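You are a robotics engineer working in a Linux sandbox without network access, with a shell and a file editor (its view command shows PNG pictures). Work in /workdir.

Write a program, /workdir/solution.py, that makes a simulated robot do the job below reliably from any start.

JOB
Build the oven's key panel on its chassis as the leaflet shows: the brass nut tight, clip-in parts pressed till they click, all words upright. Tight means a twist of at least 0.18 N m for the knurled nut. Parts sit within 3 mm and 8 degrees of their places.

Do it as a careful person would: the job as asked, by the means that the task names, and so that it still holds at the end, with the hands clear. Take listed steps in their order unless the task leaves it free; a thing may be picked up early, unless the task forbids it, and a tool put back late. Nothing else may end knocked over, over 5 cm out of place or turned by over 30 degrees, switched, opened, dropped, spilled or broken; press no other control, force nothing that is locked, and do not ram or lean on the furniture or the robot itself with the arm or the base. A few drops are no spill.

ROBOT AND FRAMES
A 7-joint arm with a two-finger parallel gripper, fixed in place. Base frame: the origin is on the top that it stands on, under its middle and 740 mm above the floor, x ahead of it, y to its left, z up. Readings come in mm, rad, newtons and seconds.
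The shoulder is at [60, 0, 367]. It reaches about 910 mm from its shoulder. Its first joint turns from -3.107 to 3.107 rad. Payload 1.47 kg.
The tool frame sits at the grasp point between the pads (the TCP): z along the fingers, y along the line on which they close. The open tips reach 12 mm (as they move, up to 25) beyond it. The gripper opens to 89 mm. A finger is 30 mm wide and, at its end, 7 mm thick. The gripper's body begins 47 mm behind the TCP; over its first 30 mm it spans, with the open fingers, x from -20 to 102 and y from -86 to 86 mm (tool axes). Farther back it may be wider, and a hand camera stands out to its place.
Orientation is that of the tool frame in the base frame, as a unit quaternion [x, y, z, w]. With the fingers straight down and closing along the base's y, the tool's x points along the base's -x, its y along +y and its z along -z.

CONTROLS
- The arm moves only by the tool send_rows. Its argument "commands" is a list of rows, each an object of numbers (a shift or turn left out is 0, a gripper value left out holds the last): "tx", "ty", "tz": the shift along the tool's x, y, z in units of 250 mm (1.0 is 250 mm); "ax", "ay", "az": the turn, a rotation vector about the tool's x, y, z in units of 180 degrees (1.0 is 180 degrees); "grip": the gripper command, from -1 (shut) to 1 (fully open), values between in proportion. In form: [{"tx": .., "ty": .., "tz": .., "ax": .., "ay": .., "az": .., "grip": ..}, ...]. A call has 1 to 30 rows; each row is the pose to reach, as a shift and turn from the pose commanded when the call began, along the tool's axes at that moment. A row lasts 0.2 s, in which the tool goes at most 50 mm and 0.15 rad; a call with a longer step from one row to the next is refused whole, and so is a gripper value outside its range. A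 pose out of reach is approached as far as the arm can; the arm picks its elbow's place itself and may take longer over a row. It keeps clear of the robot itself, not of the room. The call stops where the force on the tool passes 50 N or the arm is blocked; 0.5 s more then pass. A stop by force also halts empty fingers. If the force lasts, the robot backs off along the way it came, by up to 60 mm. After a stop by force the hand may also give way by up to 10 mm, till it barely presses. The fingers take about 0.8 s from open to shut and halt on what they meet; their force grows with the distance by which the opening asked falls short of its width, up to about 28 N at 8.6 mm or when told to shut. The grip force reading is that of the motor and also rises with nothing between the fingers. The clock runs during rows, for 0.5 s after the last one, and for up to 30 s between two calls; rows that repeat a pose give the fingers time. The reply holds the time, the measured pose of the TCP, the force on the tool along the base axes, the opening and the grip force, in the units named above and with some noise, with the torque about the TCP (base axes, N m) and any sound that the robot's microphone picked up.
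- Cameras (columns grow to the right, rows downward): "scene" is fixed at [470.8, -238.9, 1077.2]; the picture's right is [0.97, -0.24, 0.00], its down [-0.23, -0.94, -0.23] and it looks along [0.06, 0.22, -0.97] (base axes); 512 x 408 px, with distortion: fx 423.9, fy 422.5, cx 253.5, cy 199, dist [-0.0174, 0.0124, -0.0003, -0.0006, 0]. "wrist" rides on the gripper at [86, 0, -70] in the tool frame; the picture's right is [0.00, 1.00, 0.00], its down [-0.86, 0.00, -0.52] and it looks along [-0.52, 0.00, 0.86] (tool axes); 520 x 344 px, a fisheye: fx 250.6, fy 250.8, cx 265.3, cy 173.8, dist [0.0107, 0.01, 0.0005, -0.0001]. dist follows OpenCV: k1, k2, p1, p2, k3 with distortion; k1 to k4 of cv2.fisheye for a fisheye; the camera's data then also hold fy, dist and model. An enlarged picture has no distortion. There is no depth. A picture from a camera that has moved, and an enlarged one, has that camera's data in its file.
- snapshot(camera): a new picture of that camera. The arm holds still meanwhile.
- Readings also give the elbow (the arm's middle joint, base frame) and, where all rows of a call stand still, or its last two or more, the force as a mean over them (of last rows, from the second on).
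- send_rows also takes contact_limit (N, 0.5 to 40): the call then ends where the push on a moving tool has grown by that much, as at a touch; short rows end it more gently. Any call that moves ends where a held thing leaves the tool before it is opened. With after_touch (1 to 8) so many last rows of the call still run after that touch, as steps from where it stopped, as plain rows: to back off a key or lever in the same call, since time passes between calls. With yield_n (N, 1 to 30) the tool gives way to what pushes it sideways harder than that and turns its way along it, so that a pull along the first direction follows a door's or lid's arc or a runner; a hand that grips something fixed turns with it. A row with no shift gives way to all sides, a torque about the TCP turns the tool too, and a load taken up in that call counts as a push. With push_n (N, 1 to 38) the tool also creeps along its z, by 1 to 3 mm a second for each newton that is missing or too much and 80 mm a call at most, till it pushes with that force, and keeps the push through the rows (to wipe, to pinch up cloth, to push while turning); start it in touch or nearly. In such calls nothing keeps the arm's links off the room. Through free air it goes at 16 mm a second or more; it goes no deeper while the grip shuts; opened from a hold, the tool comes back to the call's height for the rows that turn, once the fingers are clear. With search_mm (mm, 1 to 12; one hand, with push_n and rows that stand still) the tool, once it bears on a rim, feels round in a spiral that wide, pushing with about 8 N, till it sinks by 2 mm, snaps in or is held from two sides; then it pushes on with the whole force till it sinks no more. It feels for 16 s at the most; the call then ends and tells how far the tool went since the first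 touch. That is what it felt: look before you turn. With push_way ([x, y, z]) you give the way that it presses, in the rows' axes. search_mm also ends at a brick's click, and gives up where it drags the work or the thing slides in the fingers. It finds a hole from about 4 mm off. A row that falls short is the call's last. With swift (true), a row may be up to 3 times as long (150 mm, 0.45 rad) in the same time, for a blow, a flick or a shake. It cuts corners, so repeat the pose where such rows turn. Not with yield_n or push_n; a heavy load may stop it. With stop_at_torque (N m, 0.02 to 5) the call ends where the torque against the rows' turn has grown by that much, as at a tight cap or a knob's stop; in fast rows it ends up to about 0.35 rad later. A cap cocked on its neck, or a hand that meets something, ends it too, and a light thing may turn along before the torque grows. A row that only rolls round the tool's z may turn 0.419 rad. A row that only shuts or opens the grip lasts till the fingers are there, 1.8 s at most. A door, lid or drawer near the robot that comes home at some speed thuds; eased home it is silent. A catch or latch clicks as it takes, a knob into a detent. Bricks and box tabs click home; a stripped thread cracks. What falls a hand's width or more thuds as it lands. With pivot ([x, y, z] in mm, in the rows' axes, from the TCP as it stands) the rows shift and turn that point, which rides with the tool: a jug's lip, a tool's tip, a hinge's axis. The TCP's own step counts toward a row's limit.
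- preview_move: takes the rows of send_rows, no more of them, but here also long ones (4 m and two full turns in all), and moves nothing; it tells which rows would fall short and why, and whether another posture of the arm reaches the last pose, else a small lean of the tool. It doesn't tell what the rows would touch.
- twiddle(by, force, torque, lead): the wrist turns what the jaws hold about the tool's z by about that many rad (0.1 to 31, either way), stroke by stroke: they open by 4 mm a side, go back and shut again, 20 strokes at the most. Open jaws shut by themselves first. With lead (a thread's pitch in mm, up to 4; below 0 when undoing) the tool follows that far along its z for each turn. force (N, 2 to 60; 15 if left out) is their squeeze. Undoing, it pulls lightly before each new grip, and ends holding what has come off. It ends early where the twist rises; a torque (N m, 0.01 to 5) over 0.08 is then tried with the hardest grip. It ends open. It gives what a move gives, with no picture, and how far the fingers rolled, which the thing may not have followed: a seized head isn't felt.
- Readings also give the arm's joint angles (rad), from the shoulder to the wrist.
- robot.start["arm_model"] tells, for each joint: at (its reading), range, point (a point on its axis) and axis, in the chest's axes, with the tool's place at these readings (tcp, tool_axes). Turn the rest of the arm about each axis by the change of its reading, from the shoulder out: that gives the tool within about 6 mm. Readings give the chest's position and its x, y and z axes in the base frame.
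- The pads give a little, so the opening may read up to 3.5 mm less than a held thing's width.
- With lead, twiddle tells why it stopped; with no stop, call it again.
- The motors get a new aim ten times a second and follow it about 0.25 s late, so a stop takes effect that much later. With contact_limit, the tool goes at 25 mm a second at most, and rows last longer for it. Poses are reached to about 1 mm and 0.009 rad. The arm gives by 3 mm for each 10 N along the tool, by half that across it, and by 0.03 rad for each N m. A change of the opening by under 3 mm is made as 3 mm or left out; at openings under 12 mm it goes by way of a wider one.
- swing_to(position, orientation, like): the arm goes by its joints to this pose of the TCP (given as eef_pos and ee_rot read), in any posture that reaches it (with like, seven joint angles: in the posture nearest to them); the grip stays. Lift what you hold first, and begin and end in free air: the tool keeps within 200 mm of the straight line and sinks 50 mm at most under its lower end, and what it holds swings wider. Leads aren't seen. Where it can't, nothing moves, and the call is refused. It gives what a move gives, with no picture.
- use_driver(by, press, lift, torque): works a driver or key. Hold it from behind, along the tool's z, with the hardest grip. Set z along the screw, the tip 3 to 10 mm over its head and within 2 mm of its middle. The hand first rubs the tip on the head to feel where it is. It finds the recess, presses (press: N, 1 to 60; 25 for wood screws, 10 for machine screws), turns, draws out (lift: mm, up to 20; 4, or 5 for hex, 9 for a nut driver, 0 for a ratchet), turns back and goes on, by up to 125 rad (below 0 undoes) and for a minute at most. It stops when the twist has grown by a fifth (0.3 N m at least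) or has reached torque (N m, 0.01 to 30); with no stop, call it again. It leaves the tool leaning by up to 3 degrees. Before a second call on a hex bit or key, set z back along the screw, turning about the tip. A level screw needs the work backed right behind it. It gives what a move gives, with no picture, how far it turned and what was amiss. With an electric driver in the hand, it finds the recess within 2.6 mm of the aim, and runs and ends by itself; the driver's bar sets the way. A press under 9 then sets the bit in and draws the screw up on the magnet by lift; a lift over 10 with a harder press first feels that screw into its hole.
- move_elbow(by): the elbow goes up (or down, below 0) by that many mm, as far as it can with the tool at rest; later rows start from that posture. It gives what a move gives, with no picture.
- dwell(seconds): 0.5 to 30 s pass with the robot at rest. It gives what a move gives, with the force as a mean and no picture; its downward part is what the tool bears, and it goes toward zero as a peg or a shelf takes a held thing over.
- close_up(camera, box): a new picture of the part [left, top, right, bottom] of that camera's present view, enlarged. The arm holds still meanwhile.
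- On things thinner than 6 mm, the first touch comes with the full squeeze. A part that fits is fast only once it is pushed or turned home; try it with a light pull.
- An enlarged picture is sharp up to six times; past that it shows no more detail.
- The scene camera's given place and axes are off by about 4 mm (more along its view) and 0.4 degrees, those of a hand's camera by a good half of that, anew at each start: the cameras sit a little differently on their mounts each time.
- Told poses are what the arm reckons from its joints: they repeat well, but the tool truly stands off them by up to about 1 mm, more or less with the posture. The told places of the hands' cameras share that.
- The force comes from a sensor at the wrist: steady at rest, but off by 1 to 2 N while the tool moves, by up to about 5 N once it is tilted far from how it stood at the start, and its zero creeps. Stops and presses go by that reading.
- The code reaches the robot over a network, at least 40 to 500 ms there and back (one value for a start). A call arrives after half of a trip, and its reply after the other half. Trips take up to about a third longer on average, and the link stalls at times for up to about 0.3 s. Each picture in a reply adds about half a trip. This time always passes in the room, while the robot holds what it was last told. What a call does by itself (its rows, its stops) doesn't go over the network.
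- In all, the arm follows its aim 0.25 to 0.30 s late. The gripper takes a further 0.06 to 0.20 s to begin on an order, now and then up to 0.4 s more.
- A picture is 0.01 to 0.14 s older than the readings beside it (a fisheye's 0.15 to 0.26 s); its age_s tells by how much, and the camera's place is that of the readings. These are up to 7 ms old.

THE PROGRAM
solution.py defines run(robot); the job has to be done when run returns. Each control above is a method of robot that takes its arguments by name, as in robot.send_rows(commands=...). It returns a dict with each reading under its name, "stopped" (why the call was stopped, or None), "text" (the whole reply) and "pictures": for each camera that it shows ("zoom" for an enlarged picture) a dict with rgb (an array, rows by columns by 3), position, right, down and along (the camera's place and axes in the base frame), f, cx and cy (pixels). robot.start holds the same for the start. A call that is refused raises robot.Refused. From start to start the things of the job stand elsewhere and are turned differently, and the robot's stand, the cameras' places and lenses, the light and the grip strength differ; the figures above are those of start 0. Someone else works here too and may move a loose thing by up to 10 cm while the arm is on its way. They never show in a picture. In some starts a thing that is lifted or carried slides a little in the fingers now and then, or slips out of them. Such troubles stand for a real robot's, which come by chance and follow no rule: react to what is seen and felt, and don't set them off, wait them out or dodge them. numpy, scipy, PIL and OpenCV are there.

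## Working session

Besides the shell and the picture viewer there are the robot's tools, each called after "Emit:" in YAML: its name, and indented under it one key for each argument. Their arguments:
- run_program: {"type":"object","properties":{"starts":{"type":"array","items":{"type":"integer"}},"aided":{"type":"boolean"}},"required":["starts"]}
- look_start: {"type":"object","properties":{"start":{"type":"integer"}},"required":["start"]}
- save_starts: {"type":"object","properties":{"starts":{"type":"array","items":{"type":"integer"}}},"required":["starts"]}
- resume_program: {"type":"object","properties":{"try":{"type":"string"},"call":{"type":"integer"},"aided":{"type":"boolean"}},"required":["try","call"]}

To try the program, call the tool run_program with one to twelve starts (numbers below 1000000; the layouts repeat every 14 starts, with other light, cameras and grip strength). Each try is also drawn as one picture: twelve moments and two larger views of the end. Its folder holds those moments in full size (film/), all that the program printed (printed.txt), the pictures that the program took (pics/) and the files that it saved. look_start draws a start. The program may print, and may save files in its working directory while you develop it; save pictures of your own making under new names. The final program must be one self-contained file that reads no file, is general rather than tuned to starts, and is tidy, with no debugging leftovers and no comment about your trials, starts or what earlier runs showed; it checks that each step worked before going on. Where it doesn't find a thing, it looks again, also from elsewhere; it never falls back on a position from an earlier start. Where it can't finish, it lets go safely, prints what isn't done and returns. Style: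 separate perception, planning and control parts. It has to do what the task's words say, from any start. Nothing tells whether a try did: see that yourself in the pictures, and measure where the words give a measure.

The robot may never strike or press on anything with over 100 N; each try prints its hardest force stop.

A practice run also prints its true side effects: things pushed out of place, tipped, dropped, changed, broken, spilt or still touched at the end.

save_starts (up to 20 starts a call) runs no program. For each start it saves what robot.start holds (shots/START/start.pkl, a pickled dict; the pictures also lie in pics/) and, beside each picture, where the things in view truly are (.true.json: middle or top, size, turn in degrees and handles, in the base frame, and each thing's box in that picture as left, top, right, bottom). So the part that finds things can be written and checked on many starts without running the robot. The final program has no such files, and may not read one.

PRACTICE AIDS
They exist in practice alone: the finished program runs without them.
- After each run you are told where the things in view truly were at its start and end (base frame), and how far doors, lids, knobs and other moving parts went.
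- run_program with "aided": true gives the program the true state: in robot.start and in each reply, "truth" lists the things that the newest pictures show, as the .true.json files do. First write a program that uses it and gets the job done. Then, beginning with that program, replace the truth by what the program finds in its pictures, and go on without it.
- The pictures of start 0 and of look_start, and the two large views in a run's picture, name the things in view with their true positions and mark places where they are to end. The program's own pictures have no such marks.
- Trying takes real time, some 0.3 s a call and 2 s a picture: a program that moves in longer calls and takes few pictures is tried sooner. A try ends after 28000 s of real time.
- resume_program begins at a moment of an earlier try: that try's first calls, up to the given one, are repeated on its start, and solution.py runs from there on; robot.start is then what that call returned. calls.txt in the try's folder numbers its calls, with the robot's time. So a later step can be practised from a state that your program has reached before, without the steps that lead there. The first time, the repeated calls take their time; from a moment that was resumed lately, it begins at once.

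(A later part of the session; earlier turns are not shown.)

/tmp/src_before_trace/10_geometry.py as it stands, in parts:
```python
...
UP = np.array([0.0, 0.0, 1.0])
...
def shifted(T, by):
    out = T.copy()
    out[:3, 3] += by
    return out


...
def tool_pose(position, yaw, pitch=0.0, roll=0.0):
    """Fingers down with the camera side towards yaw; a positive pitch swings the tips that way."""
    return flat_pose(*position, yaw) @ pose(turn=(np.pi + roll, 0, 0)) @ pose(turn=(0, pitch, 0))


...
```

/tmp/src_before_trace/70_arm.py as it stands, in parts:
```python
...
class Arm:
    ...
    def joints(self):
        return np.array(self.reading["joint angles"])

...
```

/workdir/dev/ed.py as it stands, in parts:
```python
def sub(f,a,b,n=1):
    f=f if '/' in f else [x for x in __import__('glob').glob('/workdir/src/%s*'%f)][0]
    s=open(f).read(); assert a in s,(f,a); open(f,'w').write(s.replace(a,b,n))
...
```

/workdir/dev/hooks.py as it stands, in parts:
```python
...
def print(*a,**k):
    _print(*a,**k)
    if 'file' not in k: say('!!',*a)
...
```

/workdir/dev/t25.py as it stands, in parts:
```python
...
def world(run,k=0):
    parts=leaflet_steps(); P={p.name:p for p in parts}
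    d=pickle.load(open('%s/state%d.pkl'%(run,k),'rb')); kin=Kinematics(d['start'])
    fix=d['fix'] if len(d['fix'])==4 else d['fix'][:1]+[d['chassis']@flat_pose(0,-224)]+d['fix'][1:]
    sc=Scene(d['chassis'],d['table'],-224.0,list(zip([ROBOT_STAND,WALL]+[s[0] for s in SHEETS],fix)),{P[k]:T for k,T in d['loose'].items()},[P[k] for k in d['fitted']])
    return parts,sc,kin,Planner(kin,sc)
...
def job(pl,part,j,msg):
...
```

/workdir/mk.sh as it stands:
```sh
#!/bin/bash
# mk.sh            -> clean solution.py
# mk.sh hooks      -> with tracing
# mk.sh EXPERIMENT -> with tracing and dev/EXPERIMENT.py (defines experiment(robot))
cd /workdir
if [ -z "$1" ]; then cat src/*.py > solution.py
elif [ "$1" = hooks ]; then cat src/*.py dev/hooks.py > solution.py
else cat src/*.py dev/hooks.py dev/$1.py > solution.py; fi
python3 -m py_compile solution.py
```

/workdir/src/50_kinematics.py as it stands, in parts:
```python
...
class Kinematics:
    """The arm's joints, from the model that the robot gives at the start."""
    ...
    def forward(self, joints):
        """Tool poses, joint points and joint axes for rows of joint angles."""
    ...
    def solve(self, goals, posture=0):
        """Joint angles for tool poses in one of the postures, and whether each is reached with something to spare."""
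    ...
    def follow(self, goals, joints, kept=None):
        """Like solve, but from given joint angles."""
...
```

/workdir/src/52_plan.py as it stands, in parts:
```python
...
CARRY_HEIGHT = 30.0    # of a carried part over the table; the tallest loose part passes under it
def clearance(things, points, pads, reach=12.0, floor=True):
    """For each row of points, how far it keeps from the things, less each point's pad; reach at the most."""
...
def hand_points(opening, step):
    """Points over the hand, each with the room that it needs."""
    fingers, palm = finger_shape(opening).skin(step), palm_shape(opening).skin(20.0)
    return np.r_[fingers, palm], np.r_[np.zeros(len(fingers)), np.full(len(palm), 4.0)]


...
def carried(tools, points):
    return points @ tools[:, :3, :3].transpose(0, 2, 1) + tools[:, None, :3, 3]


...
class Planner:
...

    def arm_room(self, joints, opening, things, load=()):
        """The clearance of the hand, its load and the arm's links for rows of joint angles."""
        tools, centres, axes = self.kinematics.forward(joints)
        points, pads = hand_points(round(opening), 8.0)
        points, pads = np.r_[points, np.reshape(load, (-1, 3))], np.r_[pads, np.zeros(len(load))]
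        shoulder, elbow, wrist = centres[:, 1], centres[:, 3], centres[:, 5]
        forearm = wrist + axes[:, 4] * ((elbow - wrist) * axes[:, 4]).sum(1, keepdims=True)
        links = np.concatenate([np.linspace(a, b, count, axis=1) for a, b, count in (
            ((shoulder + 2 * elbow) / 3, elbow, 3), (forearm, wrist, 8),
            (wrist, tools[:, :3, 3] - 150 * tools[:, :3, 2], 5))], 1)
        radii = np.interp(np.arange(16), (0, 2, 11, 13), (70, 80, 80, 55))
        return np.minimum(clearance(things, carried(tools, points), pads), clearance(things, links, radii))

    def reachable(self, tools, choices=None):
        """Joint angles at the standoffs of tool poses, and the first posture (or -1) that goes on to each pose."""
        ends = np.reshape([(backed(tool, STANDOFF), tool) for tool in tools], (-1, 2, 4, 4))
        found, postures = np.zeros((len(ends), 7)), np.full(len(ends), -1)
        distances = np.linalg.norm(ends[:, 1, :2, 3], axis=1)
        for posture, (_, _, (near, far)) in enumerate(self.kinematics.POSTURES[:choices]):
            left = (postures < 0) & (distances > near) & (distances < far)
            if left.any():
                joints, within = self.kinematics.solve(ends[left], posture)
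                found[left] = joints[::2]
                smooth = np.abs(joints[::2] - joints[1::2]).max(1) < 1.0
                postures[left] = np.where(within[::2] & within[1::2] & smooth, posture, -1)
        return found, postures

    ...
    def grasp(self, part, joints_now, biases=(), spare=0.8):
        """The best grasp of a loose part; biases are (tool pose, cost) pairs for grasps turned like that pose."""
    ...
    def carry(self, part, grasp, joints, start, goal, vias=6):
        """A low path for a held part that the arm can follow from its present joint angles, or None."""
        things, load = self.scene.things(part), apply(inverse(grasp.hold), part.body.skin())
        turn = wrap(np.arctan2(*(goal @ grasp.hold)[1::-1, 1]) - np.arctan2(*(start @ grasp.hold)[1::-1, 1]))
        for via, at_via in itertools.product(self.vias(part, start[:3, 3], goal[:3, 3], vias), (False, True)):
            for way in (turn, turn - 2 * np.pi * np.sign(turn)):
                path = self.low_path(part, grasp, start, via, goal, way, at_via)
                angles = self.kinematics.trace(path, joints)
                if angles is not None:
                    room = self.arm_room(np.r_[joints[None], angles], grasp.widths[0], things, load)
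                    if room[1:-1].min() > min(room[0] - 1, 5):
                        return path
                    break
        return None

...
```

```bash
cd /workdir && export OMP_NUM_THREADS=1 && cat > dev/t58.py <<'E'
import sys; A=sys.argv[1:]; sys.argv=['x']
exec(open('/workdir/dev/t25.py').read().split("if __name__")[0])
import collections
C=collections.Counter(); SHOW=[0]
def trace(self,path,joints):
    rows=[joints]
    for k,goal in enumerate(path):
        (a,),(w,)=self.follow(goal[None],rows[-1][None])
        if not w or np.abs(a-rows[-1]).max()>0.6:
            lim=np.nonzero(~((a>self.limits[:,0]+0.08)&(a<self.limits[:,1]-0.08)))[0]
            C['lim%s'%lim if len(lim) else 'jump%d'%np.argmax(np.abs(a-rows[-1])) if w else 'reach']+=1
            if C.total()<4: print('   ',k,len(path),rows[0],rows[-1],a)
            return None
        rows.append(a)
    C['ok']+=1
    return np.array(rows[1:])
Kinematics.trace=trace
for run,name in (('025_start82','beeper'),('025_start87','display board'),('025_start88','switch board'),('025_start89','OPEN key'),('028_start24','display cover')):
    parts,sc,kin,pl=world('/workdir/runs/'+run); j=kin.solve(tool_pose((500,0,250),0))[0][0]
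    for part in parts:
        if part.name==name:
            C.clear(); msg=[]; job(pl,part,j,msg); print(run,name,' '.join(msg),dict(C)); break
        sc.loose.pop(part,None); sc.fitted.append(part)
print(kin.limits)
E
python3 dev/t58.py; for s in 82 87 88 89; do grep -n "carry None\|^grasp.*False" runs/025_start$s/trace.txt | cut -c1-200; done;  grep -n "carry None\|^grasp.*False" -A3 runs/028_start24/trace.txt runs/029_start52/trace.txt | cut -c1-200 | head -40
```

```text
    15 22 [-0.52  0.66  0.61  2.64 -0.51  1.   -2.71] [ 0.22  0.77  0.82  2.45 -1.07  1.43 -2.94] [ 0.21  0.77  0.8   2.4  -1.09  1.45 -2.99]
    14 45 [-0.52  0.66  0.61  2.64 -0.51  1.   -2.71] [-1.56  0.52  0.65  3.01  0.4   0.52 -2.93] [-1.67  0.54  0.67  3.06  0.48  0.46 -2.97]
    20 27 [-0.52  0.66  0.61  2.64 -0.51  1.   -2.71] [ 0.21  0.77  0.83  2.45 -1.07  1.44 -2.93] [ 0.2   0.78  0.81  2.4  -1.09  1.45 -2.98]
025_start82 beeper | I c17.1 p53 6.2s spot 5.9s p53 second NO PATH 2.2s | D c0.5 p0 0.2s 17 rows 117mm top 40 q2 0.3 q4 -0.4 0.1s {'lim[6]': 81, 'lim[3]': 20, 'ok': 18, 'lim[3 6]': 5, 'lim[1]': 6}
    18 24 [-0.62  0.59  0.69  2.74  2.24 -0.45 -2.18] [-0.41  1.39  0.76  0.87  2.62 -1.3  -2.14] [-0.31  1.66  1.34  0.45  2.05 -1.56 -2.09]
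    13 43 [-0.62  0.59  0.69  2.74  2.24 -0.45 -2.18] [-0.38  0.68  0.82  2.66  1.68 -0.82 -2.94] [-0.38  0.67  0.81  2.67  1.61 -0.81 -3.01]
    17 32 [-0.62  0.59  0.69  2.74  2.24 -0.45 -2.18] [-0.32  1.42  0.85  0.89  2.32 -1.47 -2.79] [-0.15  1.69  1.41  0.35  1.75 -1.74 -2.94]
025_start87 display board | I c16.2 p-20 1.2s spot 8.8s p-20 second NO PATH 4.0s | D c1.4 p0 0.1s 30 rows 412mm top 45 q2 -0.4 q4 0.5 0.1s {'reach': 10, 'lim[6]': 39, 'lim[5]': 60, 'lim[4]': 24, 'lim[3]': 11, 'ok': 2}
025_start88 switch board | I c17.1 p-20 1.7s spot 5.7s p-20 second NO PATH 1.1s | D c0.3 p0 0.1s 15 rows 222mm top 45 q2 -0.2 q4 0.2 0.1s {'ok': 72, 'lim[4]': 6}
    8 21 [-0.48  0.68  0.61  2.62 -0.51  1.01 -2.7 ] [-0.28  0.79  0.61  2.15 -0.66  1.41 -2.94] [-0.25  0.81  0.61  2.08 -0.69  1.45 -2.99]
    18 42 [-0.48  0.68  0.61  2.62 -0.51  1.01 -2.7 ] [-1.6   0.79  0.95  2.77  1.02  0.3  -2.91] [-1.71  0.95  1.04  2.78  1.2   0.11 -3.03]
    13 29 [-0.48  0.68  0.61  2.62 -0.51  1.01 -2.7 ] [-0.3   0.96  0.55  1.6  -0.46  1.68 -2.96] [-0.27  1.02  0.53  1.47 -0.46  1.74 -2.99]
025_start89 OPEN key | I c17.6 p53 1.9s spot 14.7s p53 second NO PATH 7.0s | D c1.1 p0 0.2s 11 rows 190mm top 50 q2 0.0 q4 -0.0 0.1s {'lim[6]': 143, 'jump6': 1, 'ok': 2}
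    9 19 [ 0.    1.57  0.2   0.78  0.01 -0.12 -0.26] [-0.49  1.74  1.26  0.7  -0.45  0.91 -1.49] [-0.28  1.75  1.07  0.3  -0.16  1.19 -1.69]
028_start24 display cover | I c17.9 p53 1.3s spot 5.0s p53 second NO PATH 1.1s | D c0.6 p0 0.2s 25 rows 167mm top 50 q2 -0.6 q4 0.6 0.2s {'ok': 52, 'reach': 32, 'jump4': 9, 'jump2': 1, 'jump6': 2}
[[-3.05  3.05]
 [-2.02  2.06]
 [-3.05  3.05]
 [-0.05  3.16]
 [-3.05  3.05]
 [-1.66  3.11]
 [-3.05  3.05]]
64:grasp beeper direct False cost 11.9 open 24 [-0.52  0.68  0.7   2.44 -0.42  1.23 -2.75]
68:  carry None [-0.54  0.71  0.62  2.61 -0.53  1.05 -2.69]
70:  carry None [-0.56  0.63  0.75  2.46 -0.39  1.26 -2.77]
147:grasp display board direct False cost 7.9 open 76 [ 0.37 -0.11  0.    2.98 -0.09  0.48 -0.11]
192:grasp scale ring direct False cost 9.3 open 56 [ 0.12  1.09  0.    1.3  -0.48  0.16  0.57]
319:grasp key frame direct False cost 14.4 open 89.0 [-0.46 -0.1   0.    2.97  0.22  0.61  0.17]
550:grasp purple cap direct False cost 7.6 open 24 [ 0.36  1.04  0.    1.18  0.19  0.7  -0.62]
48:grasp beeper direct False cost 8.2 open 24 [-0.26 -0.04  0.    2.87  0.    0.66  0.  ]
90:grasp switch board direct False cost 15.1 open 66.69645625220758 [-0.08  0.78  0.7   2.24 -0.34  1.31 -2.7 ]
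138:grasp display board direct False cost 11.1 open 38 [-0.91  0.49  0.96  2.67  2.5  -0.65 -2.47]
148:grasp display board direct False cost 11.9 open 38 [-0.85  0.7   0.7   2.39 -0.48  1.29 -2.78]
284:grasp left spring direct False cost 9.6 open 21 [ 0.17  0.34  0.    2.46 -0.46  0.1   0.62]
367:grasp knurled nut direct False cost 7.4 open 35.5 [0.37 1.08 0.   1.1  0.05 0.76 2.95]
693:grasp STOP key direct False cost 7.6 open 26 [-0.08  1.    0.    1.23  0.27  0.73 -0.93]
735:grasp OPEN key direct False cost 8.1 open 66 [ 0.08  0.03  0.    2.87 -0.    0.25  0.2 ]
89:grasp switch board direct False cost 12.9 open 57 [0.96 0.1  0.   2.7  0.05 0.69 0.05]
93:  carry None [0.91 0.28 0.06 2.76 0.04 0.45 0.06]
95:  carry None [0.9  0.04 0.07 2.7  0.04 0.75 0.06]
352:grasp key frame direct False cost 15.1 open 65.46607657167525 [-0.72  0.35  1.14  2.71  2.5  -0.49  2.45]
459:grasp orange cap direct False cost 7.4 open 24 [0.01 1.08 0.   1.05 0.24 0.95 1.79]
501:grasp yellow cap direct False cost 9.0 open 30 [-0.03  1.05  0.    1.25  0.33  0.45 -0.6 ]
574:grasp purple cap direct False cost 8.1 open 30 [-0.23  1.06  0.    1.13  0.2   0.73 -0.66]
78:grasp switch board direct False cost 7.4 open 57 [ 0.46 -0.08  0.    2.92  0.05  0.5   0.07]
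123:grasp display board direct False cost 17.6 open 61.11819972198305 [ 1.13 -0.01  0.    2.83 -0.1   0.43 -1.84]
222:grasp right spring direct False cost 8.1 open 21 [-0.69 -0.14  0.    3.   -0.4   0.6  -0.32]
226:  carry None [-0.74  0.17 -0.15  2.98 -0.86  0.32 -0.03]
228:  carry None [-0.65 -0.23 -0.02  3.   -0.35  0.68 -0.36]
302:grasp key frame direct False cost 7.5 open 68 [-0.26 -0.09  0.    2.96 -0.53  0.39 -0.68]
345:grasp display cover direct False cost 7.4 open 54 [ 0.09 -0.04  0.    2.88 -0.01  0.51 -0.01]
558:grasp START key direct False cost 11.7 open 42 [-0.37  0.32  0.    2.4   0.    0.42  0.81]
630:grasp OPEN key direct False cost 12.4 open 66 [-0.48  0.69  0.7   2.42 -0.42  1.23 -2.74]
634:  carry None [-0.5   0.72  0.63  2.59 -0.53  1.06 -2.68]
636:  carry None [-0.51  0.65  0.74  2.44 -0.39  1.27 -2.75]
683:grasp timer knob direct False cost 8.5 open 46 [-0.18  1.06  0.    1.25 -0.09  0.4   0.15]
runs/028_start24/trace.txt:92:grasp switch board direct False cost 13.4 open 82 [ 0.4   1.11  0.    1.3  -1.74  0.55  2.21]
runs/028_start24/trace.txt-93- 77 send_rows take/close_on t=159.5 p=[832.4, 215.2, 23.5] F=[-1.4, 0.4, 0.5] T=[-0.02, -0.06, -0.01] o=82.0 g=0 
runs/028_start24/trace.txt-94- 78 send_rows take/close_on t=161.5 p=[832.6, 216.2, 24.3] F=[-1.5, -0.1, 0.7] T=[0.01, -0.08, 0.05] o=72.0 g=28 
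runs/028_start24/trace.txt-95- 79 send_rows take/close_on t=162.8 p=[832.7, 216.0, 39.5] F=[-1.6, -0.2, 0.4] T=[0.03, -0.07, 0.06] o=72.0 g=28 
--
runs/028_start24/trace.txt:145:  carry None [ 0.06  0.81  0.03  1.74 -0.05  0.59 -1.95]
runs/028_start24/trace.txt-146-114 send_rows carry/withdraw t=232.1 p=[636.9, 53.5, 117.3] F=[0.2, 0.3, -0.6] T=[-0.05, 0.02, 0.0] o=28.0 g=28 
runs/028_start24/trace.txt:147:  carry None [ 0.07  0.65  0.02  1.77 -0.03  0.72 -1.97]
runs/028_start24/trace.txt-148-115 send_rows carry/withdraw t=235.5 p=[636.2, 53.2, 191.8] F=[-0.3, 0.2, -0.3] T=[-0.03, -0.04, 0.0] o=28.0 g=28 
runs/028_start24/trace.txt-149-116 swing_to  travel/swing t=237.4 p=[499.4, 35.3, 110.9] F=[0.2, -0.4, -0.3] T=[0.06, 0.03, -0.01] o=28.0 g=28 
runs/028_start24/trace.txt-150-117 send_rows line_up/carry t=239.3 p=[499.1, 35.3, 65.9] F=[0.0, 0.3, 0.0] T=[-0.04, 0.01, 0.0] o=28.0 g=27 
--
runs/028_start24/trace.txt:312:grasp display cover direct False cost 15.3 open 89.0 [ 0.17  1.17  0.    1.19  1.36 -0.02 -1.34]
runs/028_start24/trace.txt-313-224 send_rows take/close_on t=564.0 p=[886.4, 62.8, 29.7] F=[-1.3, 0.3, 0.9] T=[-0.06, -0.05, -0.04] o=88.8 g=0 
runs/028_start24/trace.txt-314-225 send_rows take/close_on t=566.0 p=[886.5, 62.7, 30.0] F=[-1.6, 0.4, 0.7] T=[-0.08, -0.13, -0.08] o=84.0 g=28 
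runs/028_start24/trace.txt-315-226 send_rows take/close_on t=567.5 p=[886.1, 62.2, 43.7] F=[-1.2, 0.6, 0.3] T=[-0.09, -0.07, -0.08] o=84.0 g=28 
--
runs/028_start24/trace.txt:332:  carry None [ 0.07  0.88  0.03  1.59 -0.04  0.67 -2.64]
runs/028_start24/trace.txt-333-239 send_rows carry/withdraw t=595.9 p=[665.0, 62.6, 121.8] F=[-0.2, 0.5, 0.2] T=[-0.08, -0.04, 0.0] o=44.0 g=27 
runs/028_start24/trace.txt:334:  carry None [ 0.06  0.72  0.05  1.62 -0.04  0.8  -2.63]
runs/028_start24/trace.txt-335-240 send_rows carry/withdraw t=599.9 p=[665.1, 62.7, 196.9] F=[-0.2, 0.9, 0.1] T=[-0.14, -0.02, -0.01] o=44.0 g=27 
runs/028_start24/trace.txt-336-241 swing_to  travel/swing t=601.8 p=[498.9, 35.9, 124.6] F=[0.3, 0.7, 0.2] T=[-0.13, 0.05, 0.0] o=44.0 g=27 
runs/028_start24/trace.txt-337-242 send_rows line_up/carry t=603.7 p=[499.2, 35.1, 79.2] F=[-0.4, 0.6, 0.2] T=[-0.09, -0.06, 0.01] o=44.0 g=28 
--
runs/028_start24/trace.txt:364:grasp blue cap direct False cost 7.4 open 24 [ 0.51 -0.16  0.    3.01  0.21  0.49  0.3 ]
runs/028_start24/trace.txt-365-259 send_rows take/close_on t=633.7 p=[219.9, 108.5, 29.6] F=[0.0, 0.5, 0.2] T=[-0.08, 0.01, 0.02] o=24.0 g=0 
runs/028_start24/trace.txt-366-260 send_rows take/close_on t=635.2 p=[219.8, 108.6, 29.5] F=[0.0, 0.3, 0.2] T=[-0.05, 0.01, 0.01] o=14.0 g=28 
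runs/028_start24/trace.txt-367-261 send_rows take/close_on t=636.5 p=[219.5, 108.7, 44.7] F=[-0.1, 0.5, -0.2] T=[-0.08, 0.0, 0.02] o=14.0 g=28 
--
runs/028_start24/trace.txt:549:grasp START key direct False cost 7.5 open 26 [ 0.93 -0.08  0.    2.92  0.34  0.47  0.48]
runs/028_start24/trace.txt-550-380 send_rows take/close_on t=858.2 p=[174.8, 197.6, 28.9] F=[0.5, 0.6, -0.1] T=[-0.12, 0.09, 0.02] o=26.0 g=0 
runs/028_start24/trace.txt-551-381 send_rows take/close_on t=859.7 p=[175.2, 198.1, 29.8] F=[0.2, 0.9, 1.7] T=[-0.09, 0.01, 0.03] o=16.0 g=28 
runs/028_start24/trace.txt-552-382 send_rows take/close_on t=861.0 p=[174.9, 197.8, 44.2] F=[0.3, 0.4, 0.0] T=[-0.08, 0.05, 0.01] o=16.0 g=28 
--
runs/028_start24/trace.txt:592:grasp STOP key direct False cost 7.5 open 26 [-0.02 -0.08  0.    2.94 -0.49  0.42 -0.69]
runs/028_start24/trace.txt-593-409 send_rows take/close_on t=912.0 p=[298.3, -32.5, 29.8] F=[0.1, 0.5, 0.4] T=[-0.08, 0.01, 0.01] o=26.0 g=0 
runs/028_start24/trace.txt-594-410 send_rows take/close_on t=913.5 p=[297.9, -32.3, 29.8] F=[0.1, 0.4, 0.6] T=[-0.06, 0.02, 0.0] o=16.0 g=28 
runs/028_start24/trace.txt-595-411 send_rows take/close_on t=914.8 p=[298.2, -32.6, 44.3] F=[-0.3, 0.3, 0.0] T=[-0.06, -0.03, 0.01] o=16.0 g=28 
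--
runs/028_start24/trace.txt:635:grasp OPEN key direct False cost 7.6 open 36 [ 0.33  1.01  0.    1.22  0.3   0.77 -1.11]
```

```bash
cd /workdir && export OMP_NUM_THREADS=1 && python3 - <<'E'
exec(open('dev/ed.py').read())
s=open('src/52_plan.py').read()
a=s.index('    def arm_room(self'); b=s.index('    def reachable(self')
s=s[:a]+'''    def link_room(self, joints, things):
        """The clearance of the upper arm, the forearm and the wrist for rows of joint angles."""
        tools, centres, axes = self.kinematics.forward(joints)
        shoulder, elbow, wrist = centres[:, 1], centres[:, 3], centres[:, 5]
        forearm = wrist + axes[:, 4] * ((elbow - wrist) * axes[:, 4]).sum(1, keepdims=True)
        flange = tools[:, :3, 3] - 150 * tools[:, :3, 2]
        links = (((shoulder + 2 * elbow) / 3, elbow, 3), (forearm, wrist, 8), (wrist, flange, 5))
        points = np.concatenate([np.linspace(*link, axis=1) for link in links], 1)
        return clearance(things, points, np.interp(np.arange(16), (0, 2, 11, 13), (70, 80, 80, 55)))

    def arm_room(self, joints, opening, things, load=()):
        """The clearance of the hand, its load and the links for rows of joint angles."""
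        tools = self.kinematics.forward(joints)[0]
        points, pads = hand_points(round(opening), 8.0)
        points, pads = np.r_[points, np.reshape(load, (-1, 3))], np.r_[pads, np.zeros(len(load))]
        return np.minimum(clearance(things, carried(tools, points), pads), self.link_room(joints, things))

'''+s[b:]
open('src/52_plan.py','w').write(s)
sub('52','''        """A low path for a held part that the arm can follow from its present joint angles, or None."""''','''        """A low path for a held part that the arm can follow from its joint angles and go down from, or None."""''')
sub('52','''                angles = self.kinematics.trace(path, joints)
                if angles is not None:
                    room = self.arm_room(np.r_[joints[None], angles], grasp.widths[0], things, load)
                    if room[1:-1].min() > min(room[0] - 1, 5):
                        return path
''','''                angles = self.kinematics.trace([*path, shifted(path[-1], -CARRY_HEIGHT * UP)], joints)
                if angles is not None:
                    room = self.arm_room(np.r_[joints[None], angles[:-2]], grasp.widths[0], things, load)
                    if room[1:].min() > min(room[0] - 1, 5) and self.link_room(angles[-2:], things).min() > 0:
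                        return path
''')
E
(python3 dev/t25.py '025_start8[2-9]' > /tmp/a.txt 2>&1 & (python3 dev/t25.py '025_start9*';python3 dev/t25.py '025_start75'; python3 dev/t25.py '028_*'; python3 dev/t25.py '024_start7[7-9]') > /tmp/b.txt 2>&1; wait); cat /tmp/a.txt /tmp/b.txt | cut -c1-300
```

```text
start82
   beeper [151.  31.] | I c17.1 p53 6.5s spot 6.1s p53 second NO PATH 2.3s | D c0.5 p0 0.2s 17 rows 117mm top 40 q2 0.3 q4 -0.4 0.1s
start83
start84
start85
   switch board [186. 197.] | I c14.8 p-20 0.9s spot 2.9s p-20 second 9 rows 107mm top 85 q2 -0.1 q4 0.2 0.4s | D c0.2 p0 0.1s 11 rows 181mm top 40 q2 -0.1 q4 0.2 0.1s
start86
start87
   display board [169. -27.] | I c16.3 p-20 1.2s spot 9.3s p-20 second NO PATH 4.4s | D c1.4 p0 0.1s 30 rows 412mm top 45 q2 -0.4 q4 0.5 0.1s
start88
   switch board [178. 184.] | I c17.2 p-20 1.8s spot 5.7s p-20 second NO PATH 1.0s | D c0.3 p0 0.1s 15 rows 222mm top 45 q2 -0.2 q4 0.2 0.1s
start89
   right spring [ 155. -139.] | I c12.2 p-20 0.8s spot 3.6s p-20 second 20 rows 392mm top 85 q2 0.2 q4 -0.2 0.7s | D c0.2 p0 0.2s 8 rows 122mm top 45 q2 0.0 q4 -0.0 0.1s
   OPEN key [157.  39.] | I c17.7 p53 2.0s spot 14.9s p53 second NO PATH 7.5s | D c1.1 p0 0.2s 11 rows 190mm top 50 q2 0.0 q4 -0.0 0.1s
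start90
start91
start92
start75
   right spring [ 155. -138.] | I c12.2 p-20 0.8s spot 3.8s p-20 second 20 rows 392mm top 85 q2 0.2 q4 -0.2 0.7s | D c0.2 p0 0.2s 11 rows 122mm top 45 q2 0.2 q4 -0.2 0.1s
   OPEN key [157.  40.] | I c17.7 p53 2.1s spot 14.7s p53 second NO PATH 7.0s | D c1.1 p0 0.2s 11 rows 190mm top 50 q2 0.0 q4 -0.0 0.1s
start24
   display cover [892.  64.] | I c17.7 p53 1.3s spot 5.0s p53 second NO PATH 1.1s | D c0.6 p0 0.2s 25 rows 167mm top 50 q2 -0.6 q4 0.6 0.2s
start38
start77
start78
start79
```

```bash
cd /workdir && ls runs/032_start24 | head -30; grep -c . runs/032_start24/calls.txt; sed -n 318,323p runs/032_start24/calls.txt | cut -c1-400; cat src/00_head.py; sed -n 1,140p src/20_product.py
```

```text
calls.txt
film
film.png
log.pkl
pics
printed.txt
solution.py
state0.pkl
state1.pkl
state10.pkl
state11.pkl
state12.pkl
state13.pkl
state14.pkl
state15.pkl
state16.pkl
state17.pkl
state18.pkl
state2.pkl
state3.pkl
state4.pkl
state5.pkl
state6.pkl
state7.pkl
state8.pkl
state9.pkl
trace.txt
625
318 806.8 s send_rows
319 811.3 s send_rows
320 815.7 s send_rows
321 817.3 s send_rows
322 819.0 s send_rows
323 821.1 s send_rows
"""Builds the microwave oven key panel on its chassis, in the order of the leaflet.

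Lengths are in mm, angles in rad unless a name says otherwise, poses are 4x4 matrices.
The file has five parts: geometry, product data, perception, planning and control.
"""
import itertools
import re
from dataclasses import dataclass, field
from functools import cached_property, lru_cache

import cv2
import numpy as np
from scipy import ndimage, sparse
from scipy.spatial.transform import Rotation



# =============================================================================
# Product data: the parts, the chassis and the leaflet's steps
# =============================================================================
# A part's frame has its origin in the middle of its underside and x the way its words read.
# The chassis' frame has its origin in the middle of the plate's top and y towards the display.

PLATE_HEIGHT, WOOD_SIZE = 24.0, (139.5, 278.5)
THREAD_PITCH, NUT_TORQUE = 1.0, 0.25    # mm, and N m with a margin over the 0.18 asked for
DISPLAY_Y, KEYS_Y, WELLS_Y, OPEN_Y = 101.7, 33.67, -81.34, -114.37
BEEPER_AT, SHAFT_AT = (-34.0, -14.36), (0.0, -40.35)
KEY_PITCH = (26.0, 14.5)
UP_FACE = (0, 1)
KEY_PLACES = [(i * KEY_PITCH[0], j * KEY_PITCH[1]) for j in (1, -1) for i in (-1, 0, 1)]


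@dataclass(eq=False)
class Body:
    """What parts of one build have in common."""
    size: tuple
    shape: Shape
    entry: float         # how far above home it can first meet something
    guided: float        # how far above home it is safely within its guides
    tips: float          # height of the finger tips over its underside while it is fitted
    round: bool = False
    deck: float = None   # height of the face that has its outline, if that is not its top
    head: tuple = None   # length and width of a block on that face, which the jaws may take instead
    web: tuple = None    # width of what is between two windows in its top, and the y of such pairs
    prod: tuple = None   # height and heading of the shut finger tips where they press on it
    coiled: bool = False
    either_end: bool = False    # it is the same upside down
    hollow: float = None        # depth of its hollow underside, whose floor has a bore

    def __post_init__(self):
        self.deck, self.head = self.deck or self.size[2], self.head or self.size[:2]
        self.prod = self.prod or (self.size[2], -np.pi / 2)
        self.centre = UP * self.size[2] / 2
        self.flip = self.rolled((np.pi, 0, 0))
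        self.solid = Shape().post(self.size[0] / 2, 0, self.size[2]) if self.round else self.shape

    def outline(self, grow=0.0, z=0.0, step=3.0):
        """Points round the body's footprint."""
        a, b = self.size[0] / 2 + grow, self.size[1] / 2 + grow
        if self.round:
            angles = np.linspace(0, 2 * np.pi, int(2 * np.pi * a / step) + 4, endpoint=False)
            return np.c_[a * np.cos(angles), a * np.sin(angles), 0 * angles + z]
        xs, ys = np.linspace(-a, a, int(2 * a / step) + 2), np.linspace(-b, b, int(2 * b / step) + 2)
        return np.array([(x, y, z) for x in xs for y in (-b, b)] + [(x, y, z) for x in (-a, a) for y in ys[1:-1]])

    def corners(self, grow=0.0):
        a, b = self.size[0] / 2 + grow, self.size[1] / 2 + grow
        return box_corners((-a, -b, 0), (a, b, self.size[2]))

    def skin(self):
        """Points over the body's sides and underside."""
        rings = [self.outline(-inset, 0.0, 7.0) for inset in np.arange(0, self.size[1] / 2, 7.0)]
        return np.concatenate(rings + [self.outline(0.0, z, 7.0) for z in (self.size[2] / 2, self.size[2])])

    def rolled(self, turn):
        """A turn about the body's centre."""
        return pose(self.centre, turn) @ pose(-self.centre)

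    def tidied(self, place):
        """Of the poses that look alike, the one that is most upright and, if the body is round, has its y level."""
        if self.either_end and place[2, 2] < 0:
            place = place @ self.flip
        return place @ flat_pose(0, 0, 0, np.arctan2(place[2, 1], place[2, 0])) if self.round else place

    def on_ground(self, turn):
        """The pose of the body, turned so, that touches the table with its centre over the origin."""
        place = pose(turn=turn_of(turn)) @ pose(-self.centre)
        return shifted(place, -apply(place, self.corners())[:, 2].min() * UP)

    def on_face(self, place):
        """The pose in which the body lies on the table on the face that looks down the most."""
        place = self.tidied(place)
        face = np.argmax(np.abs(place[2, :3]))
        lying = self.on_ground(turn_between(np.sign(place[2, face]) * place[:3, face], UP) @ place)
        return shifted(lying, apply(place, self.centre) * (1, 1, 0))


@dataclass(eq=False)
class Part:
    name: str
    body: Body
    colour: tuple              # red, green and blue, with the table's grey as one
    seat: tuple                # its origin on the chassis when it is home
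    mark: np.ndarray = None    # what is printed on its top
    worded: bool = False
    joint: str = "clip"        # or "thread", or "rest" for a part that only lies on its place
    turn: float = 0.0          # heading of the hand on the chassis while a round part is fitted


MARK_SCALE = 4    # pixels of a mark to the mm


def stroke_mark(size, strokes, width, light=True):
    """A printed sign, drawn from strokes; rows run with y."""
    fine = 8 * MARK_SCALE
    image = np.zeros((size[1] * fine, size[0] * fine), np.uint8)
    lines = [np.round((np.array(stroke) + np.array(size) / 2) * fine).astype(np.int32) for stroke in strokes]
    cv2.polylines(image, lines, False, 255, int(width * fine))
    return cv2.resize(image, None, fx=1 / 8, fy=1 / 8, interpolation=cv2.INTER_AREA) * np.float32(1 if light else -1)


def hole_mark(diameter):
    return stroke_mark((int(diameter) + 6,) * 2, [[(0, -0.05), (0, 0.05)]], diameter, light=False)


LETTERS = {
    "S": [[(1, .8), (.75, 1), (.25, 1), (0, .78), (.2, .56), (.8, .44), (1, .22), (.75, 0), (.25, 0), (0, .2)]],
    "T": [[(0, 1), (1, 1)], [(.5, 1), (.5, 0)]],
    "O": [[(0, .3), (0, .7), (.28, 1), (.72, 1), (1, .7), (1, .3), (.72, 0), (.28, 0), (0, .3)]],
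    "P": [[(0, 0), (0, 1), (.75, 1), (1, .8), (1, .6), (.75, .4), (0, .4)]],
    "A": [[(0, 0), (.5, 1), (1, 0)], [(.15, .3), (.85, .3)]],
    "R": [[(0, 0), (0, 1), (.7, 1), (.92, .82), (.92, .62), (.7, .45), (0, .45)], [(.55, .45), (1, 0)]],
    "E": [[(1, 0), (0, 0), (0, 1), (1, 1)], [(0, .5), (.9, .5)]],
    "N": [[(0, 0), (0, 1), (1, 0), (1, 1)]],
}


def word_mark(word, spans, height):
    width = 0.19 * height
    strokes = [(left + width / 2, (width - height) / 2) + np.array(stroke) * (right - left - width, height - width)
               for letter, (left, right) in zip(word, spans) for stroke in LETTERS[letter]]
    return stroke_mark((int(spans[-1][1]) * 2 + 2, 10), strokes, width)


def cap_marks():
    """The signs on the six small caps, in the order of the key card."""
    around, along = np.linspace(0, 2 * np.pi, 25), np.linspace(-5.7, 5.7, 25)
    circle = np.c_[np.cos(around), np.sin(around)]
    signs = [([[4.2 * circle[k], -4.2 * circle[k]] for k in (2, 6, 10)], True),
             ([np.c_[along, y - 0.7 * np.sin(along * 1.15)] for y in (-2.8, 0, 2.8)], True),
             ([[(-2.7, 4.2), (2.7, 4.2), (-2.7, -4.2), (2.7, -4.2), (-2.7, 4.2)]], False),
             ([[(-3.5, 0), (3.5, 0)]], False),
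             ([radius * circle for radius in (4.4, 1.8, 1.0, 0.3)], True),
             ([[(-3.5, 0), (3.5, 0)], [(0, -3.5), (0, 3.5)]], True)]
    return [stroke_mark((15, 10), strokes, 1.1, light) for strokes, light in signs]
```

```bash
cd /workdir && ./mk.sh hooks && awk 'length>120' src/*.py | head; cp -r src /tmp/src_run033
```

```text
(no output)
```

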